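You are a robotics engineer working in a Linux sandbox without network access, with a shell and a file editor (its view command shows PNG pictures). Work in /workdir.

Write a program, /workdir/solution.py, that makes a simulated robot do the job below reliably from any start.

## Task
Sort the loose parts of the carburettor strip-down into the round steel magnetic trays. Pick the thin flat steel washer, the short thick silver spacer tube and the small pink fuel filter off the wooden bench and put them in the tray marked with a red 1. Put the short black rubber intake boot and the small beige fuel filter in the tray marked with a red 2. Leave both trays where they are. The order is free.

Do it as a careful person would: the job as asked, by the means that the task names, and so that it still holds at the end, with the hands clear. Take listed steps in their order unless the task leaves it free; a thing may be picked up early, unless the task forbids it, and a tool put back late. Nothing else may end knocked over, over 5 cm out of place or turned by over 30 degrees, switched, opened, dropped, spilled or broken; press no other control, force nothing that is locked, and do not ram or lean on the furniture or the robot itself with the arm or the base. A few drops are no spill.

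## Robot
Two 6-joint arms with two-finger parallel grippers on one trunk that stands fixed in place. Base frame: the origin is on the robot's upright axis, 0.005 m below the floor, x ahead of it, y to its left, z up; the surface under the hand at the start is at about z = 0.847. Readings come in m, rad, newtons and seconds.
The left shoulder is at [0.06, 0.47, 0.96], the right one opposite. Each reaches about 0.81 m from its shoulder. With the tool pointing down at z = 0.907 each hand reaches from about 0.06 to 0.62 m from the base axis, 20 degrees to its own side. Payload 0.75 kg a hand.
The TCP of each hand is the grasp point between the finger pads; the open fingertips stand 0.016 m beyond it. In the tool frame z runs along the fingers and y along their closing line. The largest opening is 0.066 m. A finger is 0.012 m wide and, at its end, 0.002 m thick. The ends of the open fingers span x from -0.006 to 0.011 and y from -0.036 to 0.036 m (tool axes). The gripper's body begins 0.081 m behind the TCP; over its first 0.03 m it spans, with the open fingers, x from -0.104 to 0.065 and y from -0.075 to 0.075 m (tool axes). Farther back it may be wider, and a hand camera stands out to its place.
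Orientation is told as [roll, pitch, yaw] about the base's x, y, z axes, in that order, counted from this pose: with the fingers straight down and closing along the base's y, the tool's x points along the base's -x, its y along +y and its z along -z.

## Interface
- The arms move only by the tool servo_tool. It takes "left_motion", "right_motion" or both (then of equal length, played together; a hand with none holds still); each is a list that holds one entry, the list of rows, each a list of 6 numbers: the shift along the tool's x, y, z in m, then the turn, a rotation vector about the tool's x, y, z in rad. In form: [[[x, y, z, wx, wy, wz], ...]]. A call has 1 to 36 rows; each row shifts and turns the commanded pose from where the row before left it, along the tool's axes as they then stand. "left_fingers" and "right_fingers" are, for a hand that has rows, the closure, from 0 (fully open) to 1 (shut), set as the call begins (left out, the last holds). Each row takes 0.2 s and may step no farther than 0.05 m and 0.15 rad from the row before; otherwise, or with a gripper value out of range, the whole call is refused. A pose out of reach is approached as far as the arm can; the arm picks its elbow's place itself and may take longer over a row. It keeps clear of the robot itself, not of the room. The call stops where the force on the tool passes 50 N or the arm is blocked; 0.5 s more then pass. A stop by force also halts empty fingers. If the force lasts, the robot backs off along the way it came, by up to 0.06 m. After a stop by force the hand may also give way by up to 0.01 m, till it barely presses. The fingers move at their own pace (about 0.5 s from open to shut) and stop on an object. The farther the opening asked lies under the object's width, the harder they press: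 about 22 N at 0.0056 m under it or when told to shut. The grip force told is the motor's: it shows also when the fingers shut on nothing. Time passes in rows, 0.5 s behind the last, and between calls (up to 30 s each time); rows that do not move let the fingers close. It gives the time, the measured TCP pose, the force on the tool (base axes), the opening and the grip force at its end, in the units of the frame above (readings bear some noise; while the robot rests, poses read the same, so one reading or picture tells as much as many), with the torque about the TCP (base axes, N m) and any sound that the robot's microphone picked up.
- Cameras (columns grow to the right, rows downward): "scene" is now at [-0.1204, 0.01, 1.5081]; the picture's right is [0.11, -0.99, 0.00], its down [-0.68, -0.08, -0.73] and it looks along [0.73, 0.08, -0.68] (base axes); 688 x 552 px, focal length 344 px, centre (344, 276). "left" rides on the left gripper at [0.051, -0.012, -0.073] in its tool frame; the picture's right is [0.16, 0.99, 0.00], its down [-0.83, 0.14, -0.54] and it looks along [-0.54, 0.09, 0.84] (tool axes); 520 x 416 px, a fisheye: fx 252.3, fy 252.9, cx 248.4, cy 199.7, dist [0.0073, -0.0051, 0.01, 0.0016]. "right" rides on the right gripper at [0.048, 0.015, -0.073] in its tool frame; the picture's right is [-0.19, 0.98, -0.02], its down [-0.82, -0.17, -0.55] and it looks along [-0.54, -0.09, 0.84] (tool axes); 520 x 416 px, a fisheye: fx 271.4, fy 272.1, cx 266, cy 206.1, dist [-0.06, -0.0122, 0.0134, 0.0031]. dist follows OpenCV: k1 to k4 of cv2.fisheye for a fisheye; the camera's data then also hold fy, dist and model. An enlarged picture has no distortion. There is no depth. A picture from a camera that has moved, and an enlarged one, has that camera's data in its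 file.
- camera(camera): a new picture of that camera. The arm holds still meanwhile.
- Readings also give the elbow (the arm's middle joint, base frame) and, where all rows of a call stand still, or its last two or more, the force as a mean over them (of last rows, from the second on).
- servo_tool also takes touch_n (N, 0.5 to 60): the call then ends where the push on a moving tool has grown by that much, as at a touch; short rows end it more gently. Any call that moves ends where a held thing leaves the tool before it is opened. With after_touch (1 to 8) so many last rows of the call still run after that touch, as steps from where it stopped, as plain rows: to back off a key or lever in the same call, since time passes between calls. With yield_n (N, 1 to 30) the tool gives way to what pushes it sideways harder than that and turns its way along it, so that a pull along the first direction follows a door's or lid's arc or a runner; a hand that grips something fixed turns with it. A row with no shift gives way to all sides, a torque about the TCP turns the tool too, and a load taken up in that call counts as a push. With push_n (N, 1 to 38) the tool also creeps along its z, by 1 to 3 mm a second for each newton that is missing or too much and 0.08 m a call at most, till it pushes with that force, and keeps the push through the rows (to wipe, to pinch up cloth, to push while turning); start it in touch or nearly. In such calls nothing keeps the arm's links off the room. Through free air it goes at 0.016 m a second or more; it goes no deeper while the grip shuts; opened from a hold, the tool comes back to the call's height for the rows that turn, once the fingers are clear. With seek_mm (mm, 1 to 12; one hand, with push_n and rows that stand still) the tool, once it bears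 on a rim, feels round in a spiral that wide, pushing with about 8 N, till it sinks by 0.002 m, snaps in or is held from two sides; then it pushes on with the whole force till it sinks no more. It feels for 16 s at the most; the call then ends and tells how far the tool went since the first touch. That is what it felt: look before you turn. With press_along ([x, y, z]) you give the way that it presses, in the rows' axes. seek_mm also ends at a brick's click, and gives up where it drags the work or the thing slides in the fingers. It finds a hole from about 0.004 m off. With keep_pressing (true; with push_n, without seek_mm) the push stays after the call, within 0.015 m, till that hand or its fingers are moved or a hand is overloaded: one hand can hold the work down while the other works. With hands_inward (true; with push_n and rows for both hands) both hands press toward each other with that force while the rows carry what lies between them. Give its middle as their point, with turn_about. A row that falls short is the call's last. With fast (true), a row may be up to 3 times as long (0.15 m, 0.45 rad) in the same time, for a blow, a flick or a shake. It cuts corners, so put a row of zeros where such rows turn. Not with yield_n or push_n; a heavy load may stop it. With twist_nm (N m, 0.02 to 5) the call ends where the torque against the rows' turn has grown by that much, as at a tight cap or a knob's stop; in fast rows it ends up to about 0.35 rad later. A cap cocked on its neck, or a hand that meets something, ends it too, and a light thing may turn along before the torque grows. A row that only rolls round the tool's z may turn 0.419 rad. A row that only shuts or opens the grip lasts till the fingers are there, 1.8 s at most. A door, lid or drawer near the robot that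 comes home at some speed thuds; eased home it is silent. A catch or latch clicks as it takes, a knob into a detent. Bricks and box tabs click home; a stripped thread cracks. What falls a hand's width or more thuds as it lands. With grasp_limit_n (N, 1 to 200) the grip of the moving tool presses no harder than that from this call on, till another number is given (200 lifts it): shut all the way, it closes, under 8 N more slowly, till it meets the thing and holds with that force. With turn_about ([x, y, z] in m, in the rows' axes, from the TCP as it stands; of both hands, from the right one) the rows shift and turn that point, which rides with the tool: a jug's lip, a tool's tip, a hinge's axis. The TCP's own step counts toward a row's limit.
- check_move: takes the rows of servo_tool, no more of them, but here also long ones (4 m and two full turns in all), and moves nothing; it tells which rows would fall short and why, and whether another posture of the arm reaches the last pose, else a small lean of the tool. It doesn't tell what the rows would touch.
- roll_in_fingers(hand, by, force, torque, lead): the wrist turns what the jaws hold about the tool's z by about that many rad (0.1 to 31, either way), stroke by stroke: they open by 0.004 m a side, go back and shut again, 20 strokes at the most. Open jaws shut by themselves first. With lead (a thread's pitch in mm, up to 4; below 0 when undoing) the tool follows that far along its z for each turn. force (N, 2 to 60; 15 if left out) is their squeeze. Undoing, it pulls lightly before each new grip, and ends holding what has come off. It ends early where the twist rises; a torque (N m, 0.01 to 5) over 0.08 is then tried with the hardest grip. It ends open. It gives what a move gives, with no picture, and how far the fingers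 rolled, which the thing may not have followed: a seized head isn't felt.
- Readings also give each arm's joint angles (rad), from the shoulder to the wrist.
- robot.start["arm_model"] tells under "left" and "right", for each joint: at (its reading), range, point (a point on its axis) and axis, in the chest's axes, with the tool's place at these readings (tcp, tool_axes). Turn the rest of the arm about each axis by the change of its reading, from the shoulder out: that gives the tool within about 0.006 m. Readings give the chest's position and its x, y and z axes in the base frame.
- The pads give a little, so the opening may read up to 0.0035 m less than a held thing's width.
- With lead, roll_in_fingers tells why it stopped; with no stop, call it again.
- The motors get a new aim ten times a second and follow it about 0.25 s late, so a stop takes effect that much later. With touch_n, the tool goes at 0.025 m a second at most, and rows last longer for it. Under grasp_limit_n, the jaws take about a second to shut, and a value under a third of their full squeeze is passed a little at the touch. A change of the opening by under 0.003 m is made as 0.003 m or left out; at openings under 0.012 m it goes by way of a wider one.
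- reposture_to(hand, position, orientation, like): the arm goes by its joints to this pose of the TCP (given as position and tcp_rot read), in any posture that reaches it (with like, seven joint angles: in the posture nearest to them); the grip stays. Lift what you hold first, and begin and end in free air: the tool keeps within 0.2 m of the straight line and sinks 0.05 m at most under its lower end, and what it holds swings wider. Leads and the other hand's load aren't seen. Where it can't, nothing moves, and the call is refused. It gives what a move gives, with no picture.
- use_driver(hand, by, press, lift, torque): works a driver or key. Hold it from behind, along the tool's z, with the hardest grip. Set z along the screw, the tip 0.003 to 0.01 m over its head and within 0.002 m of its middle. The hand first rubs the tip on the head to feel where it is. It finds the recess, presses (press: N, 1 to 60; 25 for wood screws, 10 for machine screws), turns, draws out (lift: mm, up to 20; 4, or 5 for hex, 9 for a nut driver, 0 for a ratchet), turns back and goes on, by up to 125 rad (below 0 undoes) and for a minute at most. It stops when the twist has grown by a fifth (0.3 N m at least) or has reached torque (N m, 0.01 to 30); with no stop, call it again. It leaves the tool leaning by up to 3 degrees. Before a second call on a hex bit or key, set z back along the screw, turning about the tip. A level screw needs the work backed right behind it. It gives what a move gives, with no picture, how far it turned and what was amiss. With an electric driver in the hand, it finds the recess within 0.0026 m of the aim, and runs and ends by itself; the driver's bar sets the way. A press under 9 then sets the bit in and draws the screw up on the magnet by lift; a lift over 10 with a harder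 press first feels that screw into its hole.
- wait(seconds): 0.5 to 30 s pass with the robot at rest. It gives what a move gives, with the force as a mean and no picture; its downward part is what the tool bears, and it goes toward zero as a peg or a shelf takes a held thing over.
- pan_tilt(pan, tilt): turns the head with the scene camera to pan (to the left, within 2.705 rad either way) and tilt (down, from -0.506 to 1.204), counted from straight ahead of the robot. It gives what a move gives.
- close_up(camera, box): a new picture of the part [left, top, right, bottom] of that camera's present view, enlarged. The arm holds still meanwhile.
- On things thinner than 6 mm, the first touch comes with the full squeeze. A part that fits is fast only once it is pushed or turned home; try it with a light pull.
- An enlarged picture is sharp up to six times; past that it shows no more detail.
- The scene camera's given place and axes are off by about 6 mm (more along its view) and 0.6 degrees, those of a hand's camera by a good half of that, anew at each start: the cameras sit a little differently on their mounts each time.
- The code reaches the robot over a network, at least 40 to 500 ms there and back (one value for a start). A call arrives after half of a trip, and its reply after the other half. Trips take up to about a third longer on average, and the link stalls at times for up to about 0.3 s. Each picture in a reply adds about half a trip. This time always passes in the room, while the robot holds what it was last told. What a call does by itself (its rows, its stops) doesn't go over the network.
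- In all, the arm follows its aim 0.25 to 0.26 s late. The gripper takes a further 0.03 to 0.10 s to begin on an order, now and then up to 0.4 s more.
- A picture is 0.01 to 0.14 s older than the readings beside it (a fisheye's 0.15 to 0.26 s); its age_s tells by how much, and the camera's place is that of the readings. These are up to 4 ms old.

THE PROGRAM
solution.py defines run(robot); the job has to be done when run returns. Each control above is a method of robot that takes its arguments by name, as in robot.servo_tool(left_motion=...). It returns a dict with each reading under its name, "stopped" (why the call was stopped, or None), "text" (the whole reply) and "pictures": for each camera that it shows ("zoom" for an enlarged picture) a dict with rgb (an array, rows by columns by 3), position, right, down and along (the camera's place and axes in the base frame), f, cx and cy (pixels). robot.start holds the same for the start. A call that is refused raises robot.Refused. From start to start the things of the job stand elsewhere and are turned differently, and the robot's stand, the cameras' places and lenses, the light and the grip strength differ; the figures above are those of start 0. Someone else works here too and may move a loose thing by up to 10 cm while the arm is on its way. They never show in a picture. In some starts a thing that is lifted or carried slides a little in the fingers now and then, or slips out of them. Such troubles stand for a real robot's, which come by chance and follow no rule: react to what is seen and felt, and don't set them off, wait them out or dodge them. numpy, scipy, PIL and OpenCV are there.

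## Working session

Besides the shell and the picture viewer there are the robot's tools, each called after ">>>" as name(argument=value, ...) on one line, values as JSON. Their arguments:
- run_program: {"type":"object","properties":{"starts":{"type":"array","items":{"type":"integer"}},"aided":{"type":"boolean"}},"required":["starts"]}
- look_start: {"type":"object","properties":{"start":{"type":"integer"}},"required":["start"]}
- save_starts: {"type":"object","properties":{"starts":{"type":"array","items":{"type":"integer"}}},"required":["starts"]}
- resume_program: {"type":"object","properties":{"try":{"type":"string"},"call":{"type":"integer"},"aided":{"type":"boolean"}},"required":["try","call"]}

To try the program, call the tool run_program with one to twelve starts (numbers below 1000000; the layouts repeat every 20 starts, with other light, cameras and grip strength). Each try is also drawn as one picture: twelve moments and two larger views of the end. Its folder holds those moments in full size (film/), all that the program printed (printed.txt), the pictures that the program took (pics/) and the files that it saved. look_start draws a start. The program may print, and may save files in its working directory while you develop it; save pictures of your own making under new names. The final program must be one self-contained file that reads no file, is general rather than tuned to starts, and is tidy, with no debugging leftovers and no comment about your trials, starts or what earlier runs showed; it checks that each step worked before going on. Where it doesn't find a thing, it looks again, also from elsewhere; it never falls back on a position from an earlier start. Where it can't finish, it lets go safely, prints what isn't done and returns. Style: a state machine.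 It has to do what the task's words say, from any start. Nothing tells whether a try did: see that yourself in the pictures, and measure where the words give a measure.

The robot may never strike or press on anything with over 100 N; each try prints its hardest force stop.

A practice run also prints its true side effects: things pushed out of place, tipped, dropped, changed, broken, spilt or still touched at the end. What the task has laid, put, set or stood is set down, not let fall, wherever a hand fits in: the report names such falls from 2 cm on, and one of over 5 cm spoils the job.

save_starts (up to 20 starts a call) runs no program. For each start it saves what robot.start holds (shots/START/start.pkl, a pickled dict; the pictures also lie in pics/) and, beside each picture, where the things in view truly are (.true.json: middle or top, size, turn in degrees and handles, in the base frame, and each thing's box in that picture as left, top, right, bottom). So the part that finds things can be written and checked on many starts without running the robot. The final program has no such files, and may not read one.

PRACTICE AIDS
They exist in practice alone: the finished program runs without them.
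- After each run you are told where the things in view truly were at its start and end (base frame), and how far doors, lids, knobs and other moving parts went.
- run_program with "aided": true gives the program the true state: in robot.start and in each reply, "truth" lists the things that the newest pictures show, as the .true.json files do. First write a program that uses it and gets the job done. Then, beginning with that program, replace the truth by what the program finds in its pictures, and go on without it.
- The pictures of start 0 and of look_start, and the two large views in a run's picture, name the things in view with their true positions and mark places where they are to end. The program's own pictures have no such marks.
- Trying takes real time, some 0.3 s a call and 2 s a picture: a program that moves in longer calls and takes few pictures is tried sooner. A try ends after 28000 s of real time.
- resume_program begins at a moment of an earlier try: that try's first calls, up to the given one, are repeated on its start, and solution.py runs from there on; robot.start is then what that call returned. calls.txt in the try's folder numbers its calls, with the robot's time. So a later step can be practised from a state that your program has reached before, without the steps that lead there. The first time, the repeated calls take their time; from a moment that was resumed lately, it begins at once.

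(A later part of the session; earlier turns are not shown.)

View /workdir/v/sc0.png

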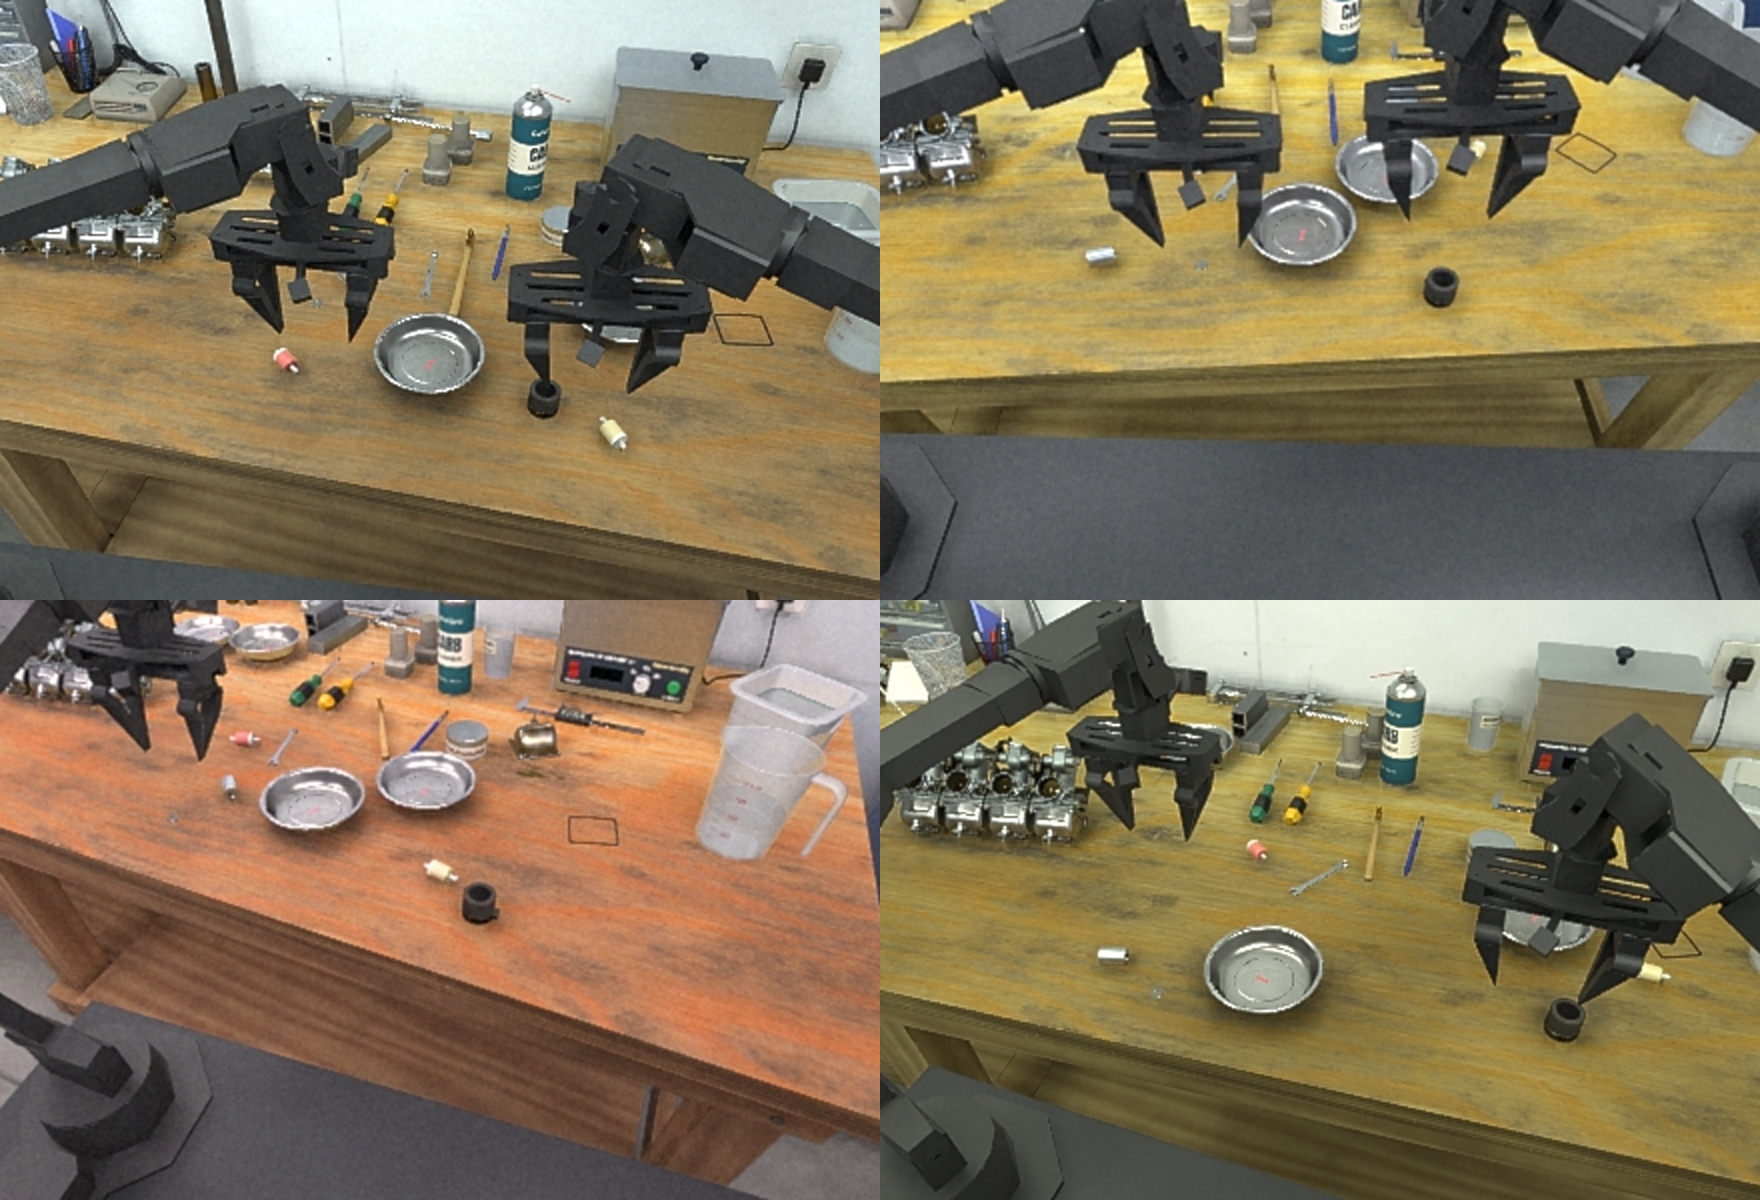

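View /workdir/v/sc4.png

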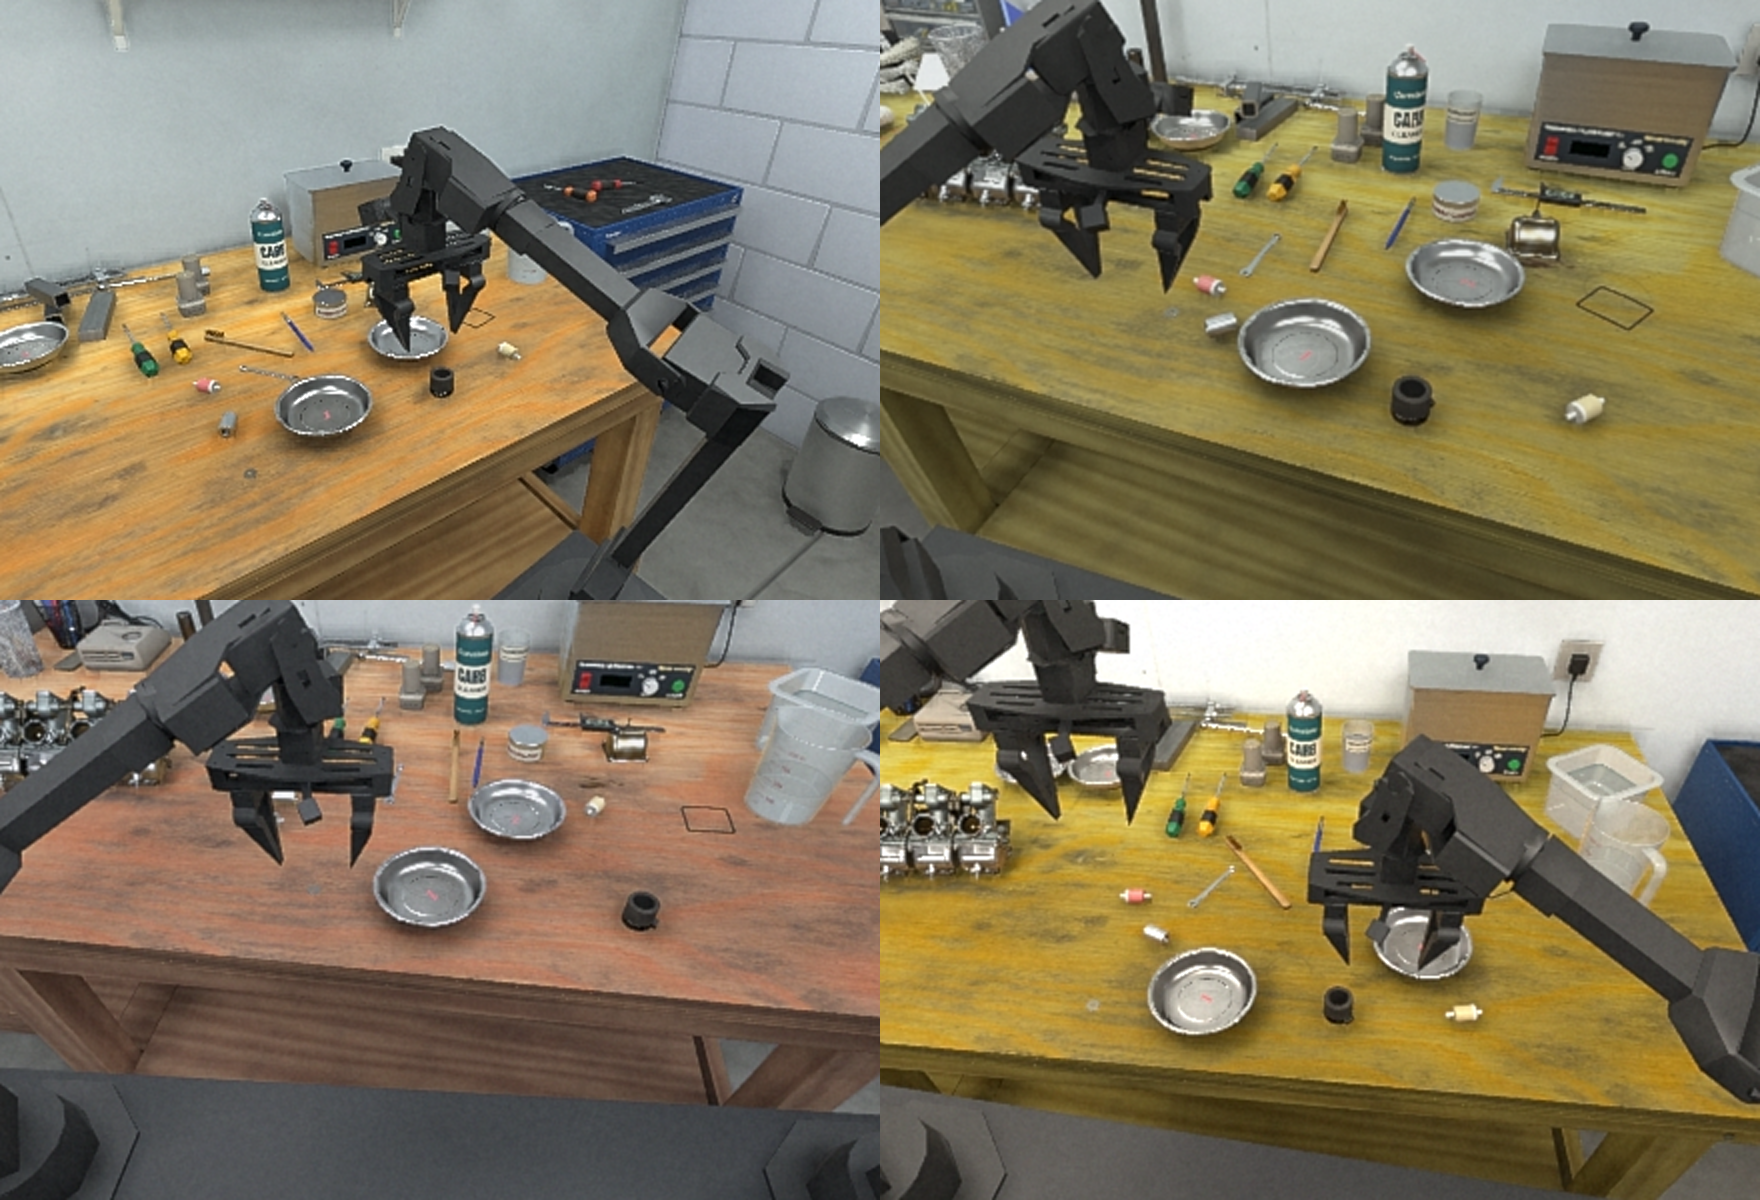

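View /workdir/v/sc12.png

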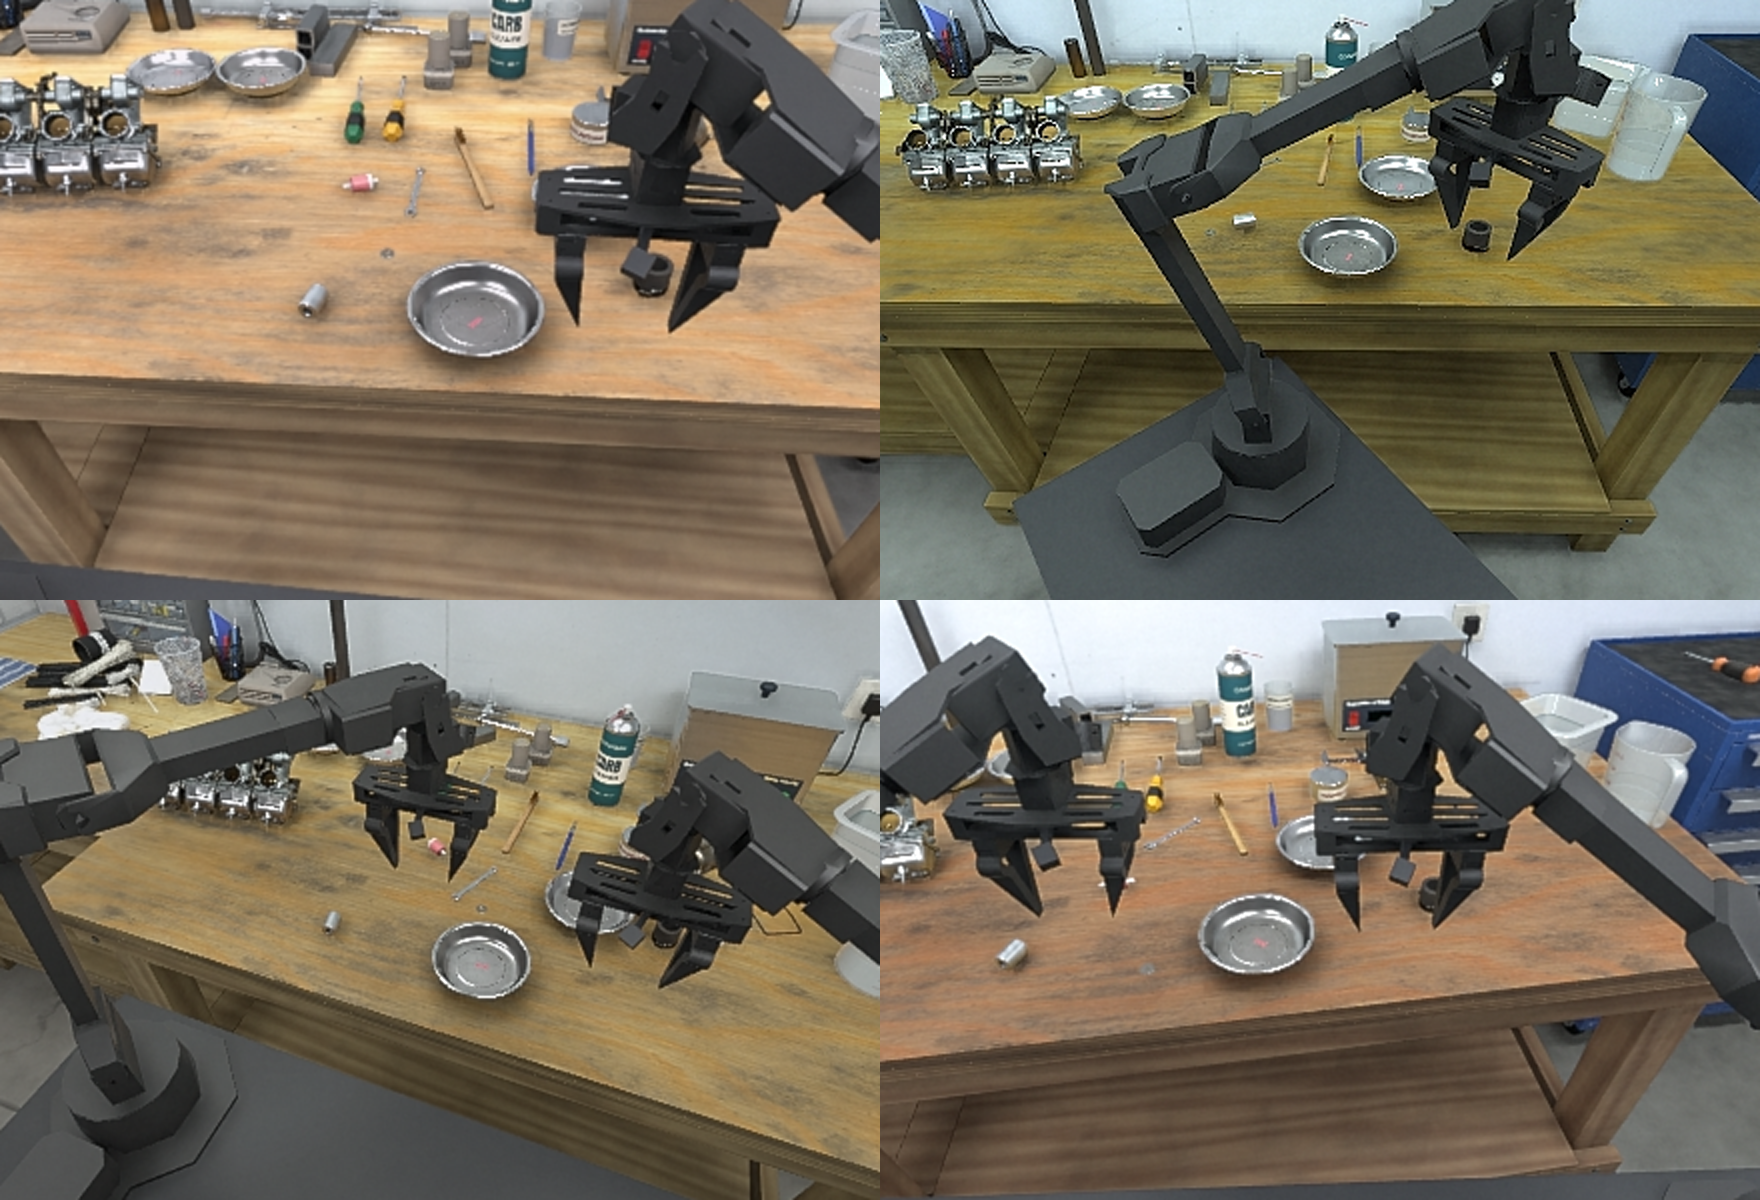

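View /workdir/v/sc16.png

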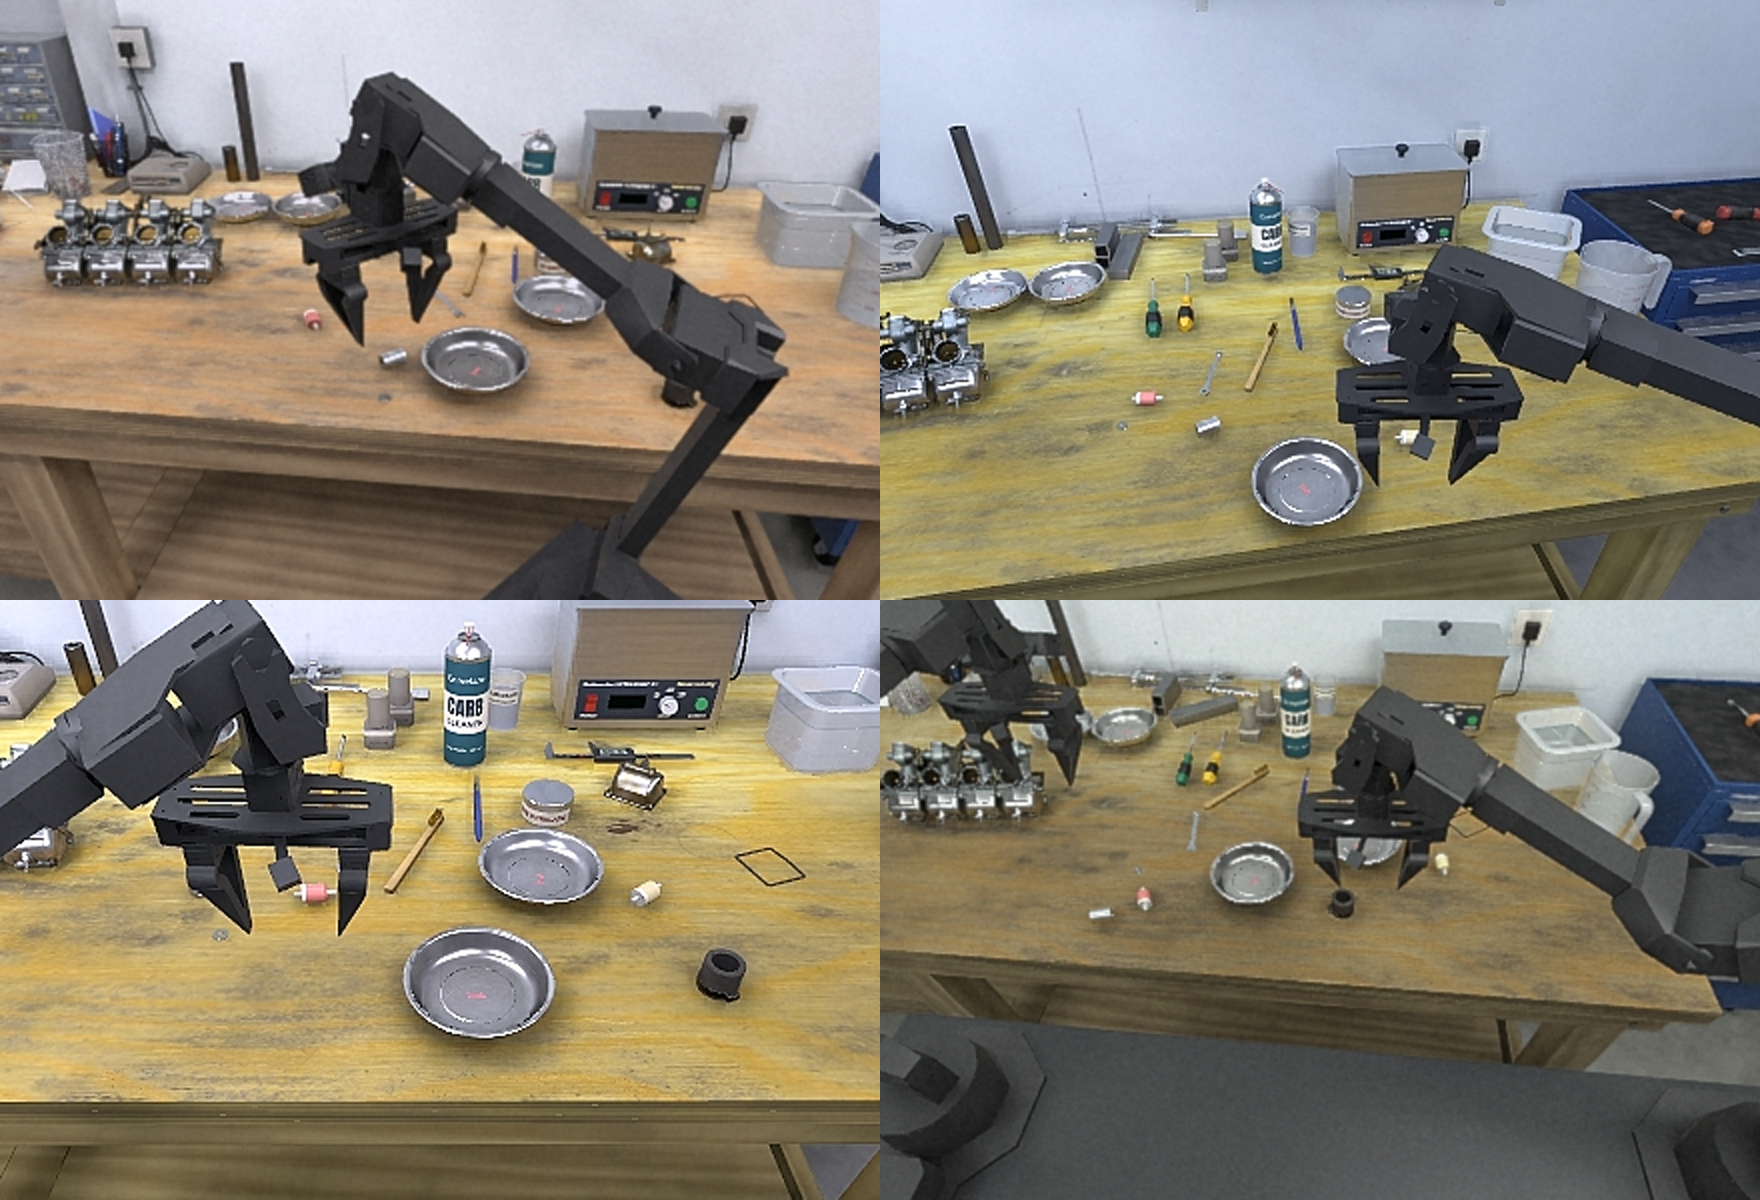

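```bash
cd /workdir && cat > solution.py <<'E'
import numpy as np, pickle
from scipy.spatial.transform import Rotation as Rot
R0=np.diag([-1.,1,-1])
LOG=[]
def pose(r,h):
    return np.array(r[h+'_position']), Rot.from_euler('xyz',r[h+'_tcp_rot']).as_matrix()@R0
def run(robot):
    s=robot.start
    print(s.get('truth'))
    def call(name,**k):
        try: r=getattr(robot,name)(**k)
        except robot.Refused as e:
            print('REFUSED',name,e); return None
        LOG.append((name,k,r)); print('>>',name,str(k)[:150]); print(r['text']); print([x for x in r.keys()], list(r['pictures'].keys()) if 'pictures' in r else None)
        return r
    r=call('servo_tool',left_motion=[[[0]*6]])
    r=call('servo_tool',left_motion=[[[0]*6]])
    r=call('servo_tool',left_motion=[[[0,0,-0.02,0,0,0]]])
    r=call('servo_tool',left_motion=[[[0,0,0.02,0,0,0]]])
    r=call('check_move',left_motion=[[[-0.5,0,0.02,0,0,0]]])
    r=call('reposture_to',hand='left',position=[0.25,0.65,1.15],orientation=[0,0,0.5])
    r=call('reposture_to',hand='right',position=[0.25,-0.65,1.15],orientation=[0,0,-0.5])
    r=call('camera',camera='scene')
    print(r.get('truth'))
    r=call('close_up',camera='scene',box=[240,220,378,330])
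    r=call('close_up',camera='scene',box=[360,245,498,355])
    r=call('reposture_to',hand='left',position=[0.568,0.244,0.95],orientation=[0,0,-0.4])
    r=call('camera',camera='left')
    r=call('close_up',camera='left',box=[130,120,390,328])
    r=call('servo_tool',left_motion=[[[0,0,0.025,0,0,0]]*2],left_fingers=0.5)
    r=call('camera',camera='left')
    r=call('close_up',camera='left',box=[130,120,390,328])
    r=call('servo_tool',left_motion=[[[0,0,0.004,0,0,0]]*15],touch_n=5)
    r=call('camera',camera='left')
    r=call('close_up',camera='left',box=[130,120,390,328])
    r=call('wait',seconds=0.5)
    r=call('servo_tool',left_motion=[[[0,0,0,0,0,0]]],left_fingers=1)
    r=call('close_up',camera='left',box=[130,120,390,328])
    r=call('servo_tool',left_motion=[[[0,0,-0.02,0,0,0]]*2])
    r=call('close_up',camera='left',box=[0,0,520,416])
    pickle.dump(LOG,open('log.pkl','wb'))
E
```

```text
(no output)
```

>>> run_program(starts=[0], aided=true)

```text
start 0: the program ran to its end; ended at 18 s after 24 calls; force stops 0; side effects: none; picture: runs/002_start0/film.png
truly, at the start (base frame, m): steel washer middle [0.568, 0.244, 0.848], turned -68.0 degrees; magnetic tray 1 top [0.464, 0.071, 0.858], turned -95.0 degrees; intake boot middle [0.418, -0.075, 0.865], turned -40.0 degrees; magnetic tray 2 top [0.582, -0.176, 0.858], turned 85.0 degrees; spacer middle [0.616, 0.205, 0.859], turned -134.0 degrees; fuel filter middle [0.445, 0.254, 0.858], turned 48.0 degrees; fuel filter middle [0.379, -0.154, 0.858], turned -150.0 degrees; magnetic tray middle [0.464, 0.071, 0.865], turned -95.0 degrees; magnetic tray middle [0.582, -0.176, 0.863], turned 85.0 degrees; jet spanner middle [0.649, 0.091, 0.849], turned -1.0 degrees; brass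 brush middle [0.652, 0.043, 0.859], turned -4.0 degrees
truly, at the end (base frame, m): steel washer middle [0.566, 0.23, 0.848], turned -77.0 degrees; magnetic tray 1 top [0.464, 0.071, 0.858], turned -95.0 degrees; intake boot middle [0.418, -0.075, 0.865], turned -40.0 degrees; magnetic tray 2 top [0.582, -0.176, 0.858], turned 85.0 degrees; spacer middle [0.616, 0.205, 0.859], turned -134.0 degrees; fuel filter middle [0.445, 0.254, 0.858], turned 48.0 degrees; fuel filter middle [0.379, -0.154, 0.858], turned -150.0 degrees; jet spanner middle [0.649, 0.091, 0.849], turned -1.0 degrees; magnetic tray middle [0.464, 0.071, 0.865], turned -95.0 degrees; cross-head screwdriver middle [0.822, 0.235, 0.86], turned 179.0 degrees; brass brush middle [0.652, 0.043, 0.859], turned -4.0 degrees; flat screwdriver middle [0.825, 0.174, 0.86], turned 174.0 degrees; bowl screw middle [0.68, 0.497, 0.858], turned -87.0 degrees; float bowl middle [0.643, 0.526, 0.864], turned -87.0 degrees; grease brush middle [0.716, -0.012, 0.852], turned -7.0 degrees; battery pack middle [0.914, 0.11, 0.888], turned 85.0 degrees
truly, parts that move: third drain screw turns from 0 (shut) to 360 (open) degrees: 0 at the start, 0 to 0 on the way, 0 at the end; fourth drain screw turns from 0 (shut) to 360 (open) degrees: 0 at the start, 0 to 0 on the way, 0 at the end
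ght_joint angles: [-0.756, -0.26, 0.0, 1.564, 0.0, 1.855, -0.258]
right_elbow: [0.0461, -0.456, 1.2653]
left joints allow a turn about the tool's z of: [2.967, -2.967]
chest position: [-0.0, -0.0, 0.9599]
chest axes: [[1.0, 0.0, 0.0], [0.0, 1.0, 0.0], [0.0, 0.0, 1.0]]
head pan, tilt: [0.115, 0.749]
['stopped', 'text', 't', 'left_position', 'left_tcp_rot', 'left_force', 'left_mean force', 'left_wrist_torque', 'left_grip_width', 'left_grip_force', 'left_joint angles', 'left_elbow', 'right_position', 'right_tcp_rot', 'right_force', 'right_mean force', 'right_wrist_torque', 'right_grip_width', 'right_grip_force', 'right_joint angles', 'right_elbow', "left joints allow a turn about the tool's z of", 'chest position', 'chest axes', 'head pan, tilt', 'truth', 'pictures'] []
>> close_up {'camera': 'left', 'box': [130, 120, 390, 328]}
1.64 times; it has an f, cx and cy of its own
['stopped', 'text', '1.64 times; it has an f, cx and cy of its own', 'truth', 'pictures'] ['zoom']
>> servo_tool {'left_motion': [[[0, 0, -0.02, 0, 0, 0], [0, 0, -0.02, 0, 0, 0]]]}
t: 18.2
left_position: [0.5635, 0.2462, 0.8911]
left_tcp_rot: [0.0, 0.05, -0.4]
left_force: [-6.7, 3.4, -6.3]
left_wrist_torque: [-0.17, -0.26, -0.01]
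left_grip_width: 0.0
left_grip_force: 17.1
left_joint angles: [0.417, 0.834, 0.0, 0.826, 0.002, 1.532, 0.017]
left_elbow: [0.3, 0.364, 1.1168]
right_position: [0.2537, -0.6523, 1.1448]
right_tcp_rot: [0.005, 0.018, -0.498]
right_force: [-2.9, 4.2, -6.2]
right_wrist_torque: [-0.13, -0.06, -0.02]
right_grip_width: 0.066
right_grip_force: 0.1
right_joint angles: [-0.756, -0.26, 0.0, 1.564, 0.0, 1.855, -0.258]
right_elbow: [0.0461, -0.456, 1.2653]
left joints allow a turn about the tool's z of: [2.967, -2.967]
chest position: [-0.0, -0.0, 0.9599]
chest axes: [[1.0, 0.0, 0.0], [0.0, 1.0, 0.0], [0.0, 0.0, 1.0]]
head pan, tilt: [0.115, 0.749]
['stopped', 'text', 't', 'left_position', 'left_tcp_rot', 'left_force', 'left_wrist_torque', 'left_grip_width', 'left_grip_force', 'left_joint angles', 'left_elbow', 'right_position', 'right_tcp_rot', 'right_force', 'right_wrist_torque', 'right_grip_width', 'right_grip_force', 'right_joint angles', 'right_elbow', "left joints allow a turn about the tool's z of", 'chest position', 'chest axes', 'head pan, tilt', 'truth', 'pictures'] []
>> close_up {'camera': 'left', 'box': [0, 0, 520, 416]}
0.48 times; it has an f, cx and cy of its own
['stopped', 'text', '0.48 times; it has an f, cx and cy of its own', 'truth', 'pictures'] ['zoom']
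```

```bash
cd /workdir && ls runs runs/002_start0 runs/002_start0/pics && cat runs/002_start0/calls.txt | cut -c1-120; grep -v -e "^right" -e "^chest" -e "^head" -e "^\['stopped" -e elbow -e torque -e "allow a turn" runs/002_start0/printed.txt | cut -c1-330
```

```text
runs:
002_start0

runs/002_start0:
calls.txt
film
film.png
log.pkl
pics
printed.txt
solution.py

runs/002_start0/pics:
000_left.json
000_left.png
000_right.json
000_right.png
000_scene.json
000_scene.png
009_scene.json
009_scene.png
010_zoom.json
010_zoom.png
011_zoom.json
011_zoom.png
013_left.json
013_left.png
014_zoom.json
014_zoom.png
016_left.json
016_left.png
017_zoom.json
017_zoom.png
020_left.json
020_left.png
021_zoom.json
021_zoom.png
024_zoom.json
024_zoom.png
026_zoom.json
026_zoom.png
1 0.8 s servo_tool
2 1.5 s servo_tool
3 2.3 s servo_tool
4 3.0 s servo_tool
5 3.1 s check_move
6 5.7 s reposture_to
7 8.5 s reposture_to
8 8.5 s camera
9 8.6 s close_up
10 8.7 s close_up
11 10.8 s reposture_to
12 10.9 s camera
13 11.0 s close_up
14 12.0 s servo_tool
15 12.1 s camera
16 12.2 s close_up
17 14.9 s servo_tool
18 15.0 s camera
19 15.1 s close_up
20 16.2 s wait
21 17.1 s servo_tool
22 17.2 s close_up
23 18.2 s servo_tool
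24 18.3 s close_up
[{'name': 'steel washer', 'centre': [0.568, 0.244, 0.848], 'size': [0.017, 0.017, 0.001], 'yaw': -68.0, 'tilt': 0, 'foot_top_z': [0.847, 0.849]}, {'name': 'magnetic tray 1', 'top': [0.464, 0.071, 0.858], 'size': [0.075, 0.075], 'yaw': -95.0}, {'name': 'intake boot', 'centre': [0.418, -0.075, 0.865], 'size': [0.043, 0.036, 0.036]
>> servo_tool {'left_motion': [[[0, 0, 0, 0, 0, 0]]]}
t: 0.8
left_position: [0.3139, 0.1642, 1.0678]
left_tcp_rot: [0.01, 0.009, 0.0]
left_force: [-0.9, 1.2, -1.4]
left_mean force: [-1.24, 0.98, -0.72]
left_grip_width: 0.066
left_grip_force: 0.1
left_joint angles: [0.878, 0.14, 0.0, 1.37, 0.002, 1.646, 0.876]
>> servo_tool {'left_motion': [[[0, 0, 0, 0, 0, 0]]]}
t: 1.5
left_position: [0.3139, 0.1642, 1.0678]
left_tcp_rot: [0.01, 0.009, 0.0]
left_force: [-0.6, 1.5, -0.5]
left_mean force: [-1.3, 1.38, -0.84]
left_grip_width: 0.066
left_grip_force: 0.0
left_joint angles: [0.878, 0.14, 0.0, 1.37, 0.002, 1.646, 0.876]
>> servo_tool {'left_motion': [[[0, 0, -0.02, 0, 0, 0]]]}
t: 2.3
left_position: [0.3129, 0.1658, 1.0865]
left_tcp_rot: [0.01, 0.009, 0.0]
left_force: [-7.7, 8.2, -8.8]
left_grip_width: 0.066
left_grip_force: 0.0
left_joint angles: [0.876, 0.14, 0.0, 1.307, 0.002, 1.709, 0.876]
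>> servo_tool {'left_motion': [[[0, 0, 0.02, 0, 0, 0]]]}
t: 3.0
left_position: [0.3136, 0.1645, 1.0697]
left_tcp_rot: [0.009, 0.009, 0.0]
left_force: [5.1, -6.4, 7.0]
left_grip_width: 0.066
left_grip_force: 0.0
left_joint angles: [0.878, 0.14, 0.0, 1.363, 0.002, 1.653, 0.876]
>> check_move {'left_motion': [[[-0.5, 0, 0.02, 0, 0, 0]]]}
left hand would fall short: row 1 (row 1: the arm is stretched; short by 0.329 m and 0.0 rad; no clear posture reaches the last pose from here)
>> reposture_to {'hand': 'left', 'position': [0.25, 0.65, 1.15], 'orientation': [0, 0, 0.5]}
t: 5.7
left_position: [0.2545, 0.6532, 1.144]
left_tcp_rot: [-0.005, 0.021, 0.498]
left_force: [8.8, 7.4, 6.9]
left_grip_width: 0.066
left_grip_force: 0.1
left_joint angles: [-0.756, -0.255, 0.0, 1.56, 0.0, 1.859, -0.258]
>> reposture_to {'hand': 'right', 'position': [0.25, -0.65, 1.15], 'orientation': [0, 0, -0.5]}
t: 8.5
left_position: [0.2542, 0.6534, 1.144]
left_tcp_rot: [-0.007, 0.021, 0.501]
left_force: [8.8, 7.5, 6.3]
left_grip_width: 0.066
left_grip_force: 0.1
left_joint angles: [-0.757, -0.255, 0.0, 1.56, 0.0, 1.859, -0.258]
>> camera {'camera': 'scene'}
taken
[{'name': 'steel washer', 'centre': [0.568, 0.244, 0.848], 'size': [0.017, 0.017, 0.001], 'yaw': -68.0, 'tilt': 0, 'foot_top_z': [0.847, 0.849]}, {'name': 'magnetic tray 1', 'top': [0.464, 0.071, 0.858], 'size': [0.075, 0.075], 'yaw': -95.0}, {'name': 'intake boot', 'centre': [0.418, -0.075, 0.865], 'size': [0.043, 0.036, 0.036]
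>> close_up {'camera': 'scene', 'box': [240, 220, 378, 330]}
4.99 times; it has an f, cx and cy of its own
>> close_up {'camera': 'scene', 'box': [360, 245, 498, 355]}
4.99 times; it has an f, cx and cy of its own
>> reposture_to {'hand': 'left', 'position': [0.568, 0.244, 0.95], 'orientation': [0, 0, -0.4]}
t: 10.8
left_position: [0.5648, 0.2465, 0.9423]
left_tcp_rot: [-0.002, 0.03, -0.398]
left_force: [-24.4, 10.5, -4.2]
left_grip_width: 0.066
left_grip_force: 0.0
left_joint angles: [0.415, 0.813, 0.0, 0.695, 0.002, 1.665, 0.017]
>> camera {'camera': 'left'}
taken
>> close_up {'camera': 'left', 'box': [130, 120, 390, 328]}
1.64 times; it has an f, cx and cy of its own
>> servo_tool {'left_motion': [[[0, 0, 0.025, 0, 0, 0], [0, 0, 0.025, 0, 0, 0]]], 'left_fingers': 0.5}
t: 12.0
left_position: [0.5668, 0.2453, 0.8974]
left_tcp_rot: [0.003, 0.012, -0.398]
left_force: [4.6, -1.5, 4.9]
left_grip_width: 0.033
left_grip_force: 0.0
left_joint angles: [0.419, 0.81, 0.0, 0.85, -0.003, 1.496, 0.019]
>> camera {'camera': 'left'}
taken
>> close_up {'camera': 'left', 'box': [130, 120, 390, 328]}
1.64 times; it has an f, cx and cy of its own
>> servo_tool {'left_motion': [[[0, 0, 0.004, 0, 0, 0], [0, 0, 0.004, 0, 0, 0], [0, 0, 0.004, 0, 0, 0], [0, 0, 0.004, 0, 0, 0], [0, 0, 0.004, 0, 0, 0], [0, 0, 0.004
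t: 14.9
left_position: [0.5674, 0.2451, 0.8637]
left_tcp_rot: [0.003, 0.009, -0.399]
left_force: [-8.1, 3.2, -2.7]
left_grip_width: 0.0329
left_grip_force: 0.0
left_joint angles: [0.419, 0.833, 0.0, 0.92, -0.002, 1.398, 0.017]
stopped in row 11 (left hand): the force on the tool changed by as much as was asked; the commanded pose now lies on the row's line, as far along as the tool got
>> camera {'camera': 'left'}
taken
>> close_up {'camera': 'left', 'box': [130, 120, 390, 328]}
1.64 times; it has an f, cx and cy of its own
>> wait {'seconds': 0.5}
t: 16.2
left_position: [0.565, 0.246, 0.8645]
left_tcp_rot: [0.004, 0.023, -0.4]
left_force: [-10.9, 5.6, -3.1]
left_mean force: [-11.96, 6.03, -2.13]
left_grip_width: 0.033
left_grip_force: 0.0
left_joint angles: [0.419, 0.833, 0.0, 0.918, -0.003, 1.414, 0.017]
>> servo_tool {'left_motion': [[[0, 0, 0, 0, 0, 0]]], 'left_fingers': 1}
t: 17.1
left_position: [0.5647, 0.2454, 0.8661]
left_tcp_rot: [-0.002, 0.024, -0.399]
left_force: [-19.4, 8.8, -1.1]
left_mean force: [-11.83, 5.15, -1.54]
left_grip_width: 0.0
left_grip_force: 17.4
left_joint angles: [0.417, 0.831, 0.0, 0.915, 0.002, 1.419, 0.017]
>> close_up {'camera': 'left', 'box': [130, 120, 390, 328]}
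1.64 times; it has an f, cx and cy of its own
>> servo_tool {'left_motion': [[[0, 0, -0.02, 0, 0, 0], [0, 0, -0.02, 0, 0, 0]]]}
t: 18.2
left_position: [0.5635, 0.2462, 0.8911]
left_tcp_rot: [0.0, 0.05, -0.4]
left_force: [-6.7, 3.4, -6.3]
left_grip_width: 0.0
left_grip_force: 17.1
left_joint angles: [0.417, 0.834, 0.0, 0.826, 0.002, 1.532, 0.017]
>> close_up {'camera': 'left', 'box': [0, 0, 520, 416]}
0.48 times; it has an f, cx and cy of its own
```

```bash
cd /workdir && cat > mont.py <<'E'
import sys,cv2,numpy as np
def mont(ims,cols,out,size=None):
    h=max(i.shape[0] for i in ims); w=max(i.shape[1] for i in ims)
    if size: w,h=size
    rows=(len(ims)+cols-1)//cols
    M=np.zeros((rows*h,cols*w,3),np.uint8)
    for k,i in enumerate(ims):
        if i.ndim==2: i=cv2.cvtColor(i,cv2.COLOR_GRAY2BGR)
        s=min(w/i.shape[1],h/i.shape[0])
        if size: i=cv2.resize(i,None,fx=s,fy=s,interpolation=cv2.INTER_AREA if s<1 else cv2.INTER_CUBIC)[:h,:w]
        M[k//cols*h:k//cols*h+i.shape[0],k%cols*w:k%cols*w+i.shape[1]]=i
    cv2.imwrite(out,M)
if __name__=='__main__':
    mont([cv2.imread(f) for f in sys.argv[3:]],int(sys.argv[2]),sys.argv[1])
E
cd runs/002_start0/pics; python3 ../../../mont.py /workdir/v/a.png 2 010_zoom.png 011_zoom.png; python3 ../../../mont.py /workdir/v/b.png 3 013_left.png 016_left.png 020_left.png 014_zoom.png 017_zoom.png 021_zoom.png 024_zoom.png 026_zoom.png; cat 014_zoom.json 013_left.json 026_zoom.json 010_zoom.json 009_scene.json
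```

```text
{"position": [0.5179, 0.2539, 1.0167], "right": [0.2358, 0.9718, 0.0014], "down": [0.8298, -0.2021, 0.5201], "along": [0.5057, -0.1215, -0.8541], "f": 414.6, "cx": 231.5, "cy": 205.4, "age_s": 0.175}{"position": [0.5178, 0.2539, 1.0167], "right": [0.236, 0.9718, 0.0014], "down": [0.8299, -0.2023, 0.5199], "along": [0.5055, -0.1215, -0.8542], "f": 252.3, "cx": 248.4, "cy": 199.7, "fy": 252.9, "dist": [0.0073, -0.0051, 0.01, 0.0016], "model": "fisheye", "age_s": 0.199}{"position": [0.5172, 0.2534, 0.967], "right": [0.2364, 0.9716, 0.0057], "down": [0.8397, -0.2073, 0.502], "along": [0.4889, -0.1139, -0.8648], "f": 121.2, "cx": 259.8, "cy": 259.8, "age_s": 0.171}{"position": [-0.1204, 0.01, 1.5081], "right": [0.1145, -0.9934, 0.0], "down": [-0.676, -0.0779, -0.7328], "along": [0.7279, 0.0839, -0.6805], "f": 1712.7, "cx": 518.5, "cy": 281.0, "age_s": 0.038}{"position": [-0.1204, 0.01, 1.5081], "right": [0.1144, -0.9934, 0.0], "down": [-0.676, -0.0779, -0.7327], "along": [0.7279, 0.0839, -0.6805], "f": 343.5, "cx": 344.0, "cy": 276.0, "age_s": 0.018}
```

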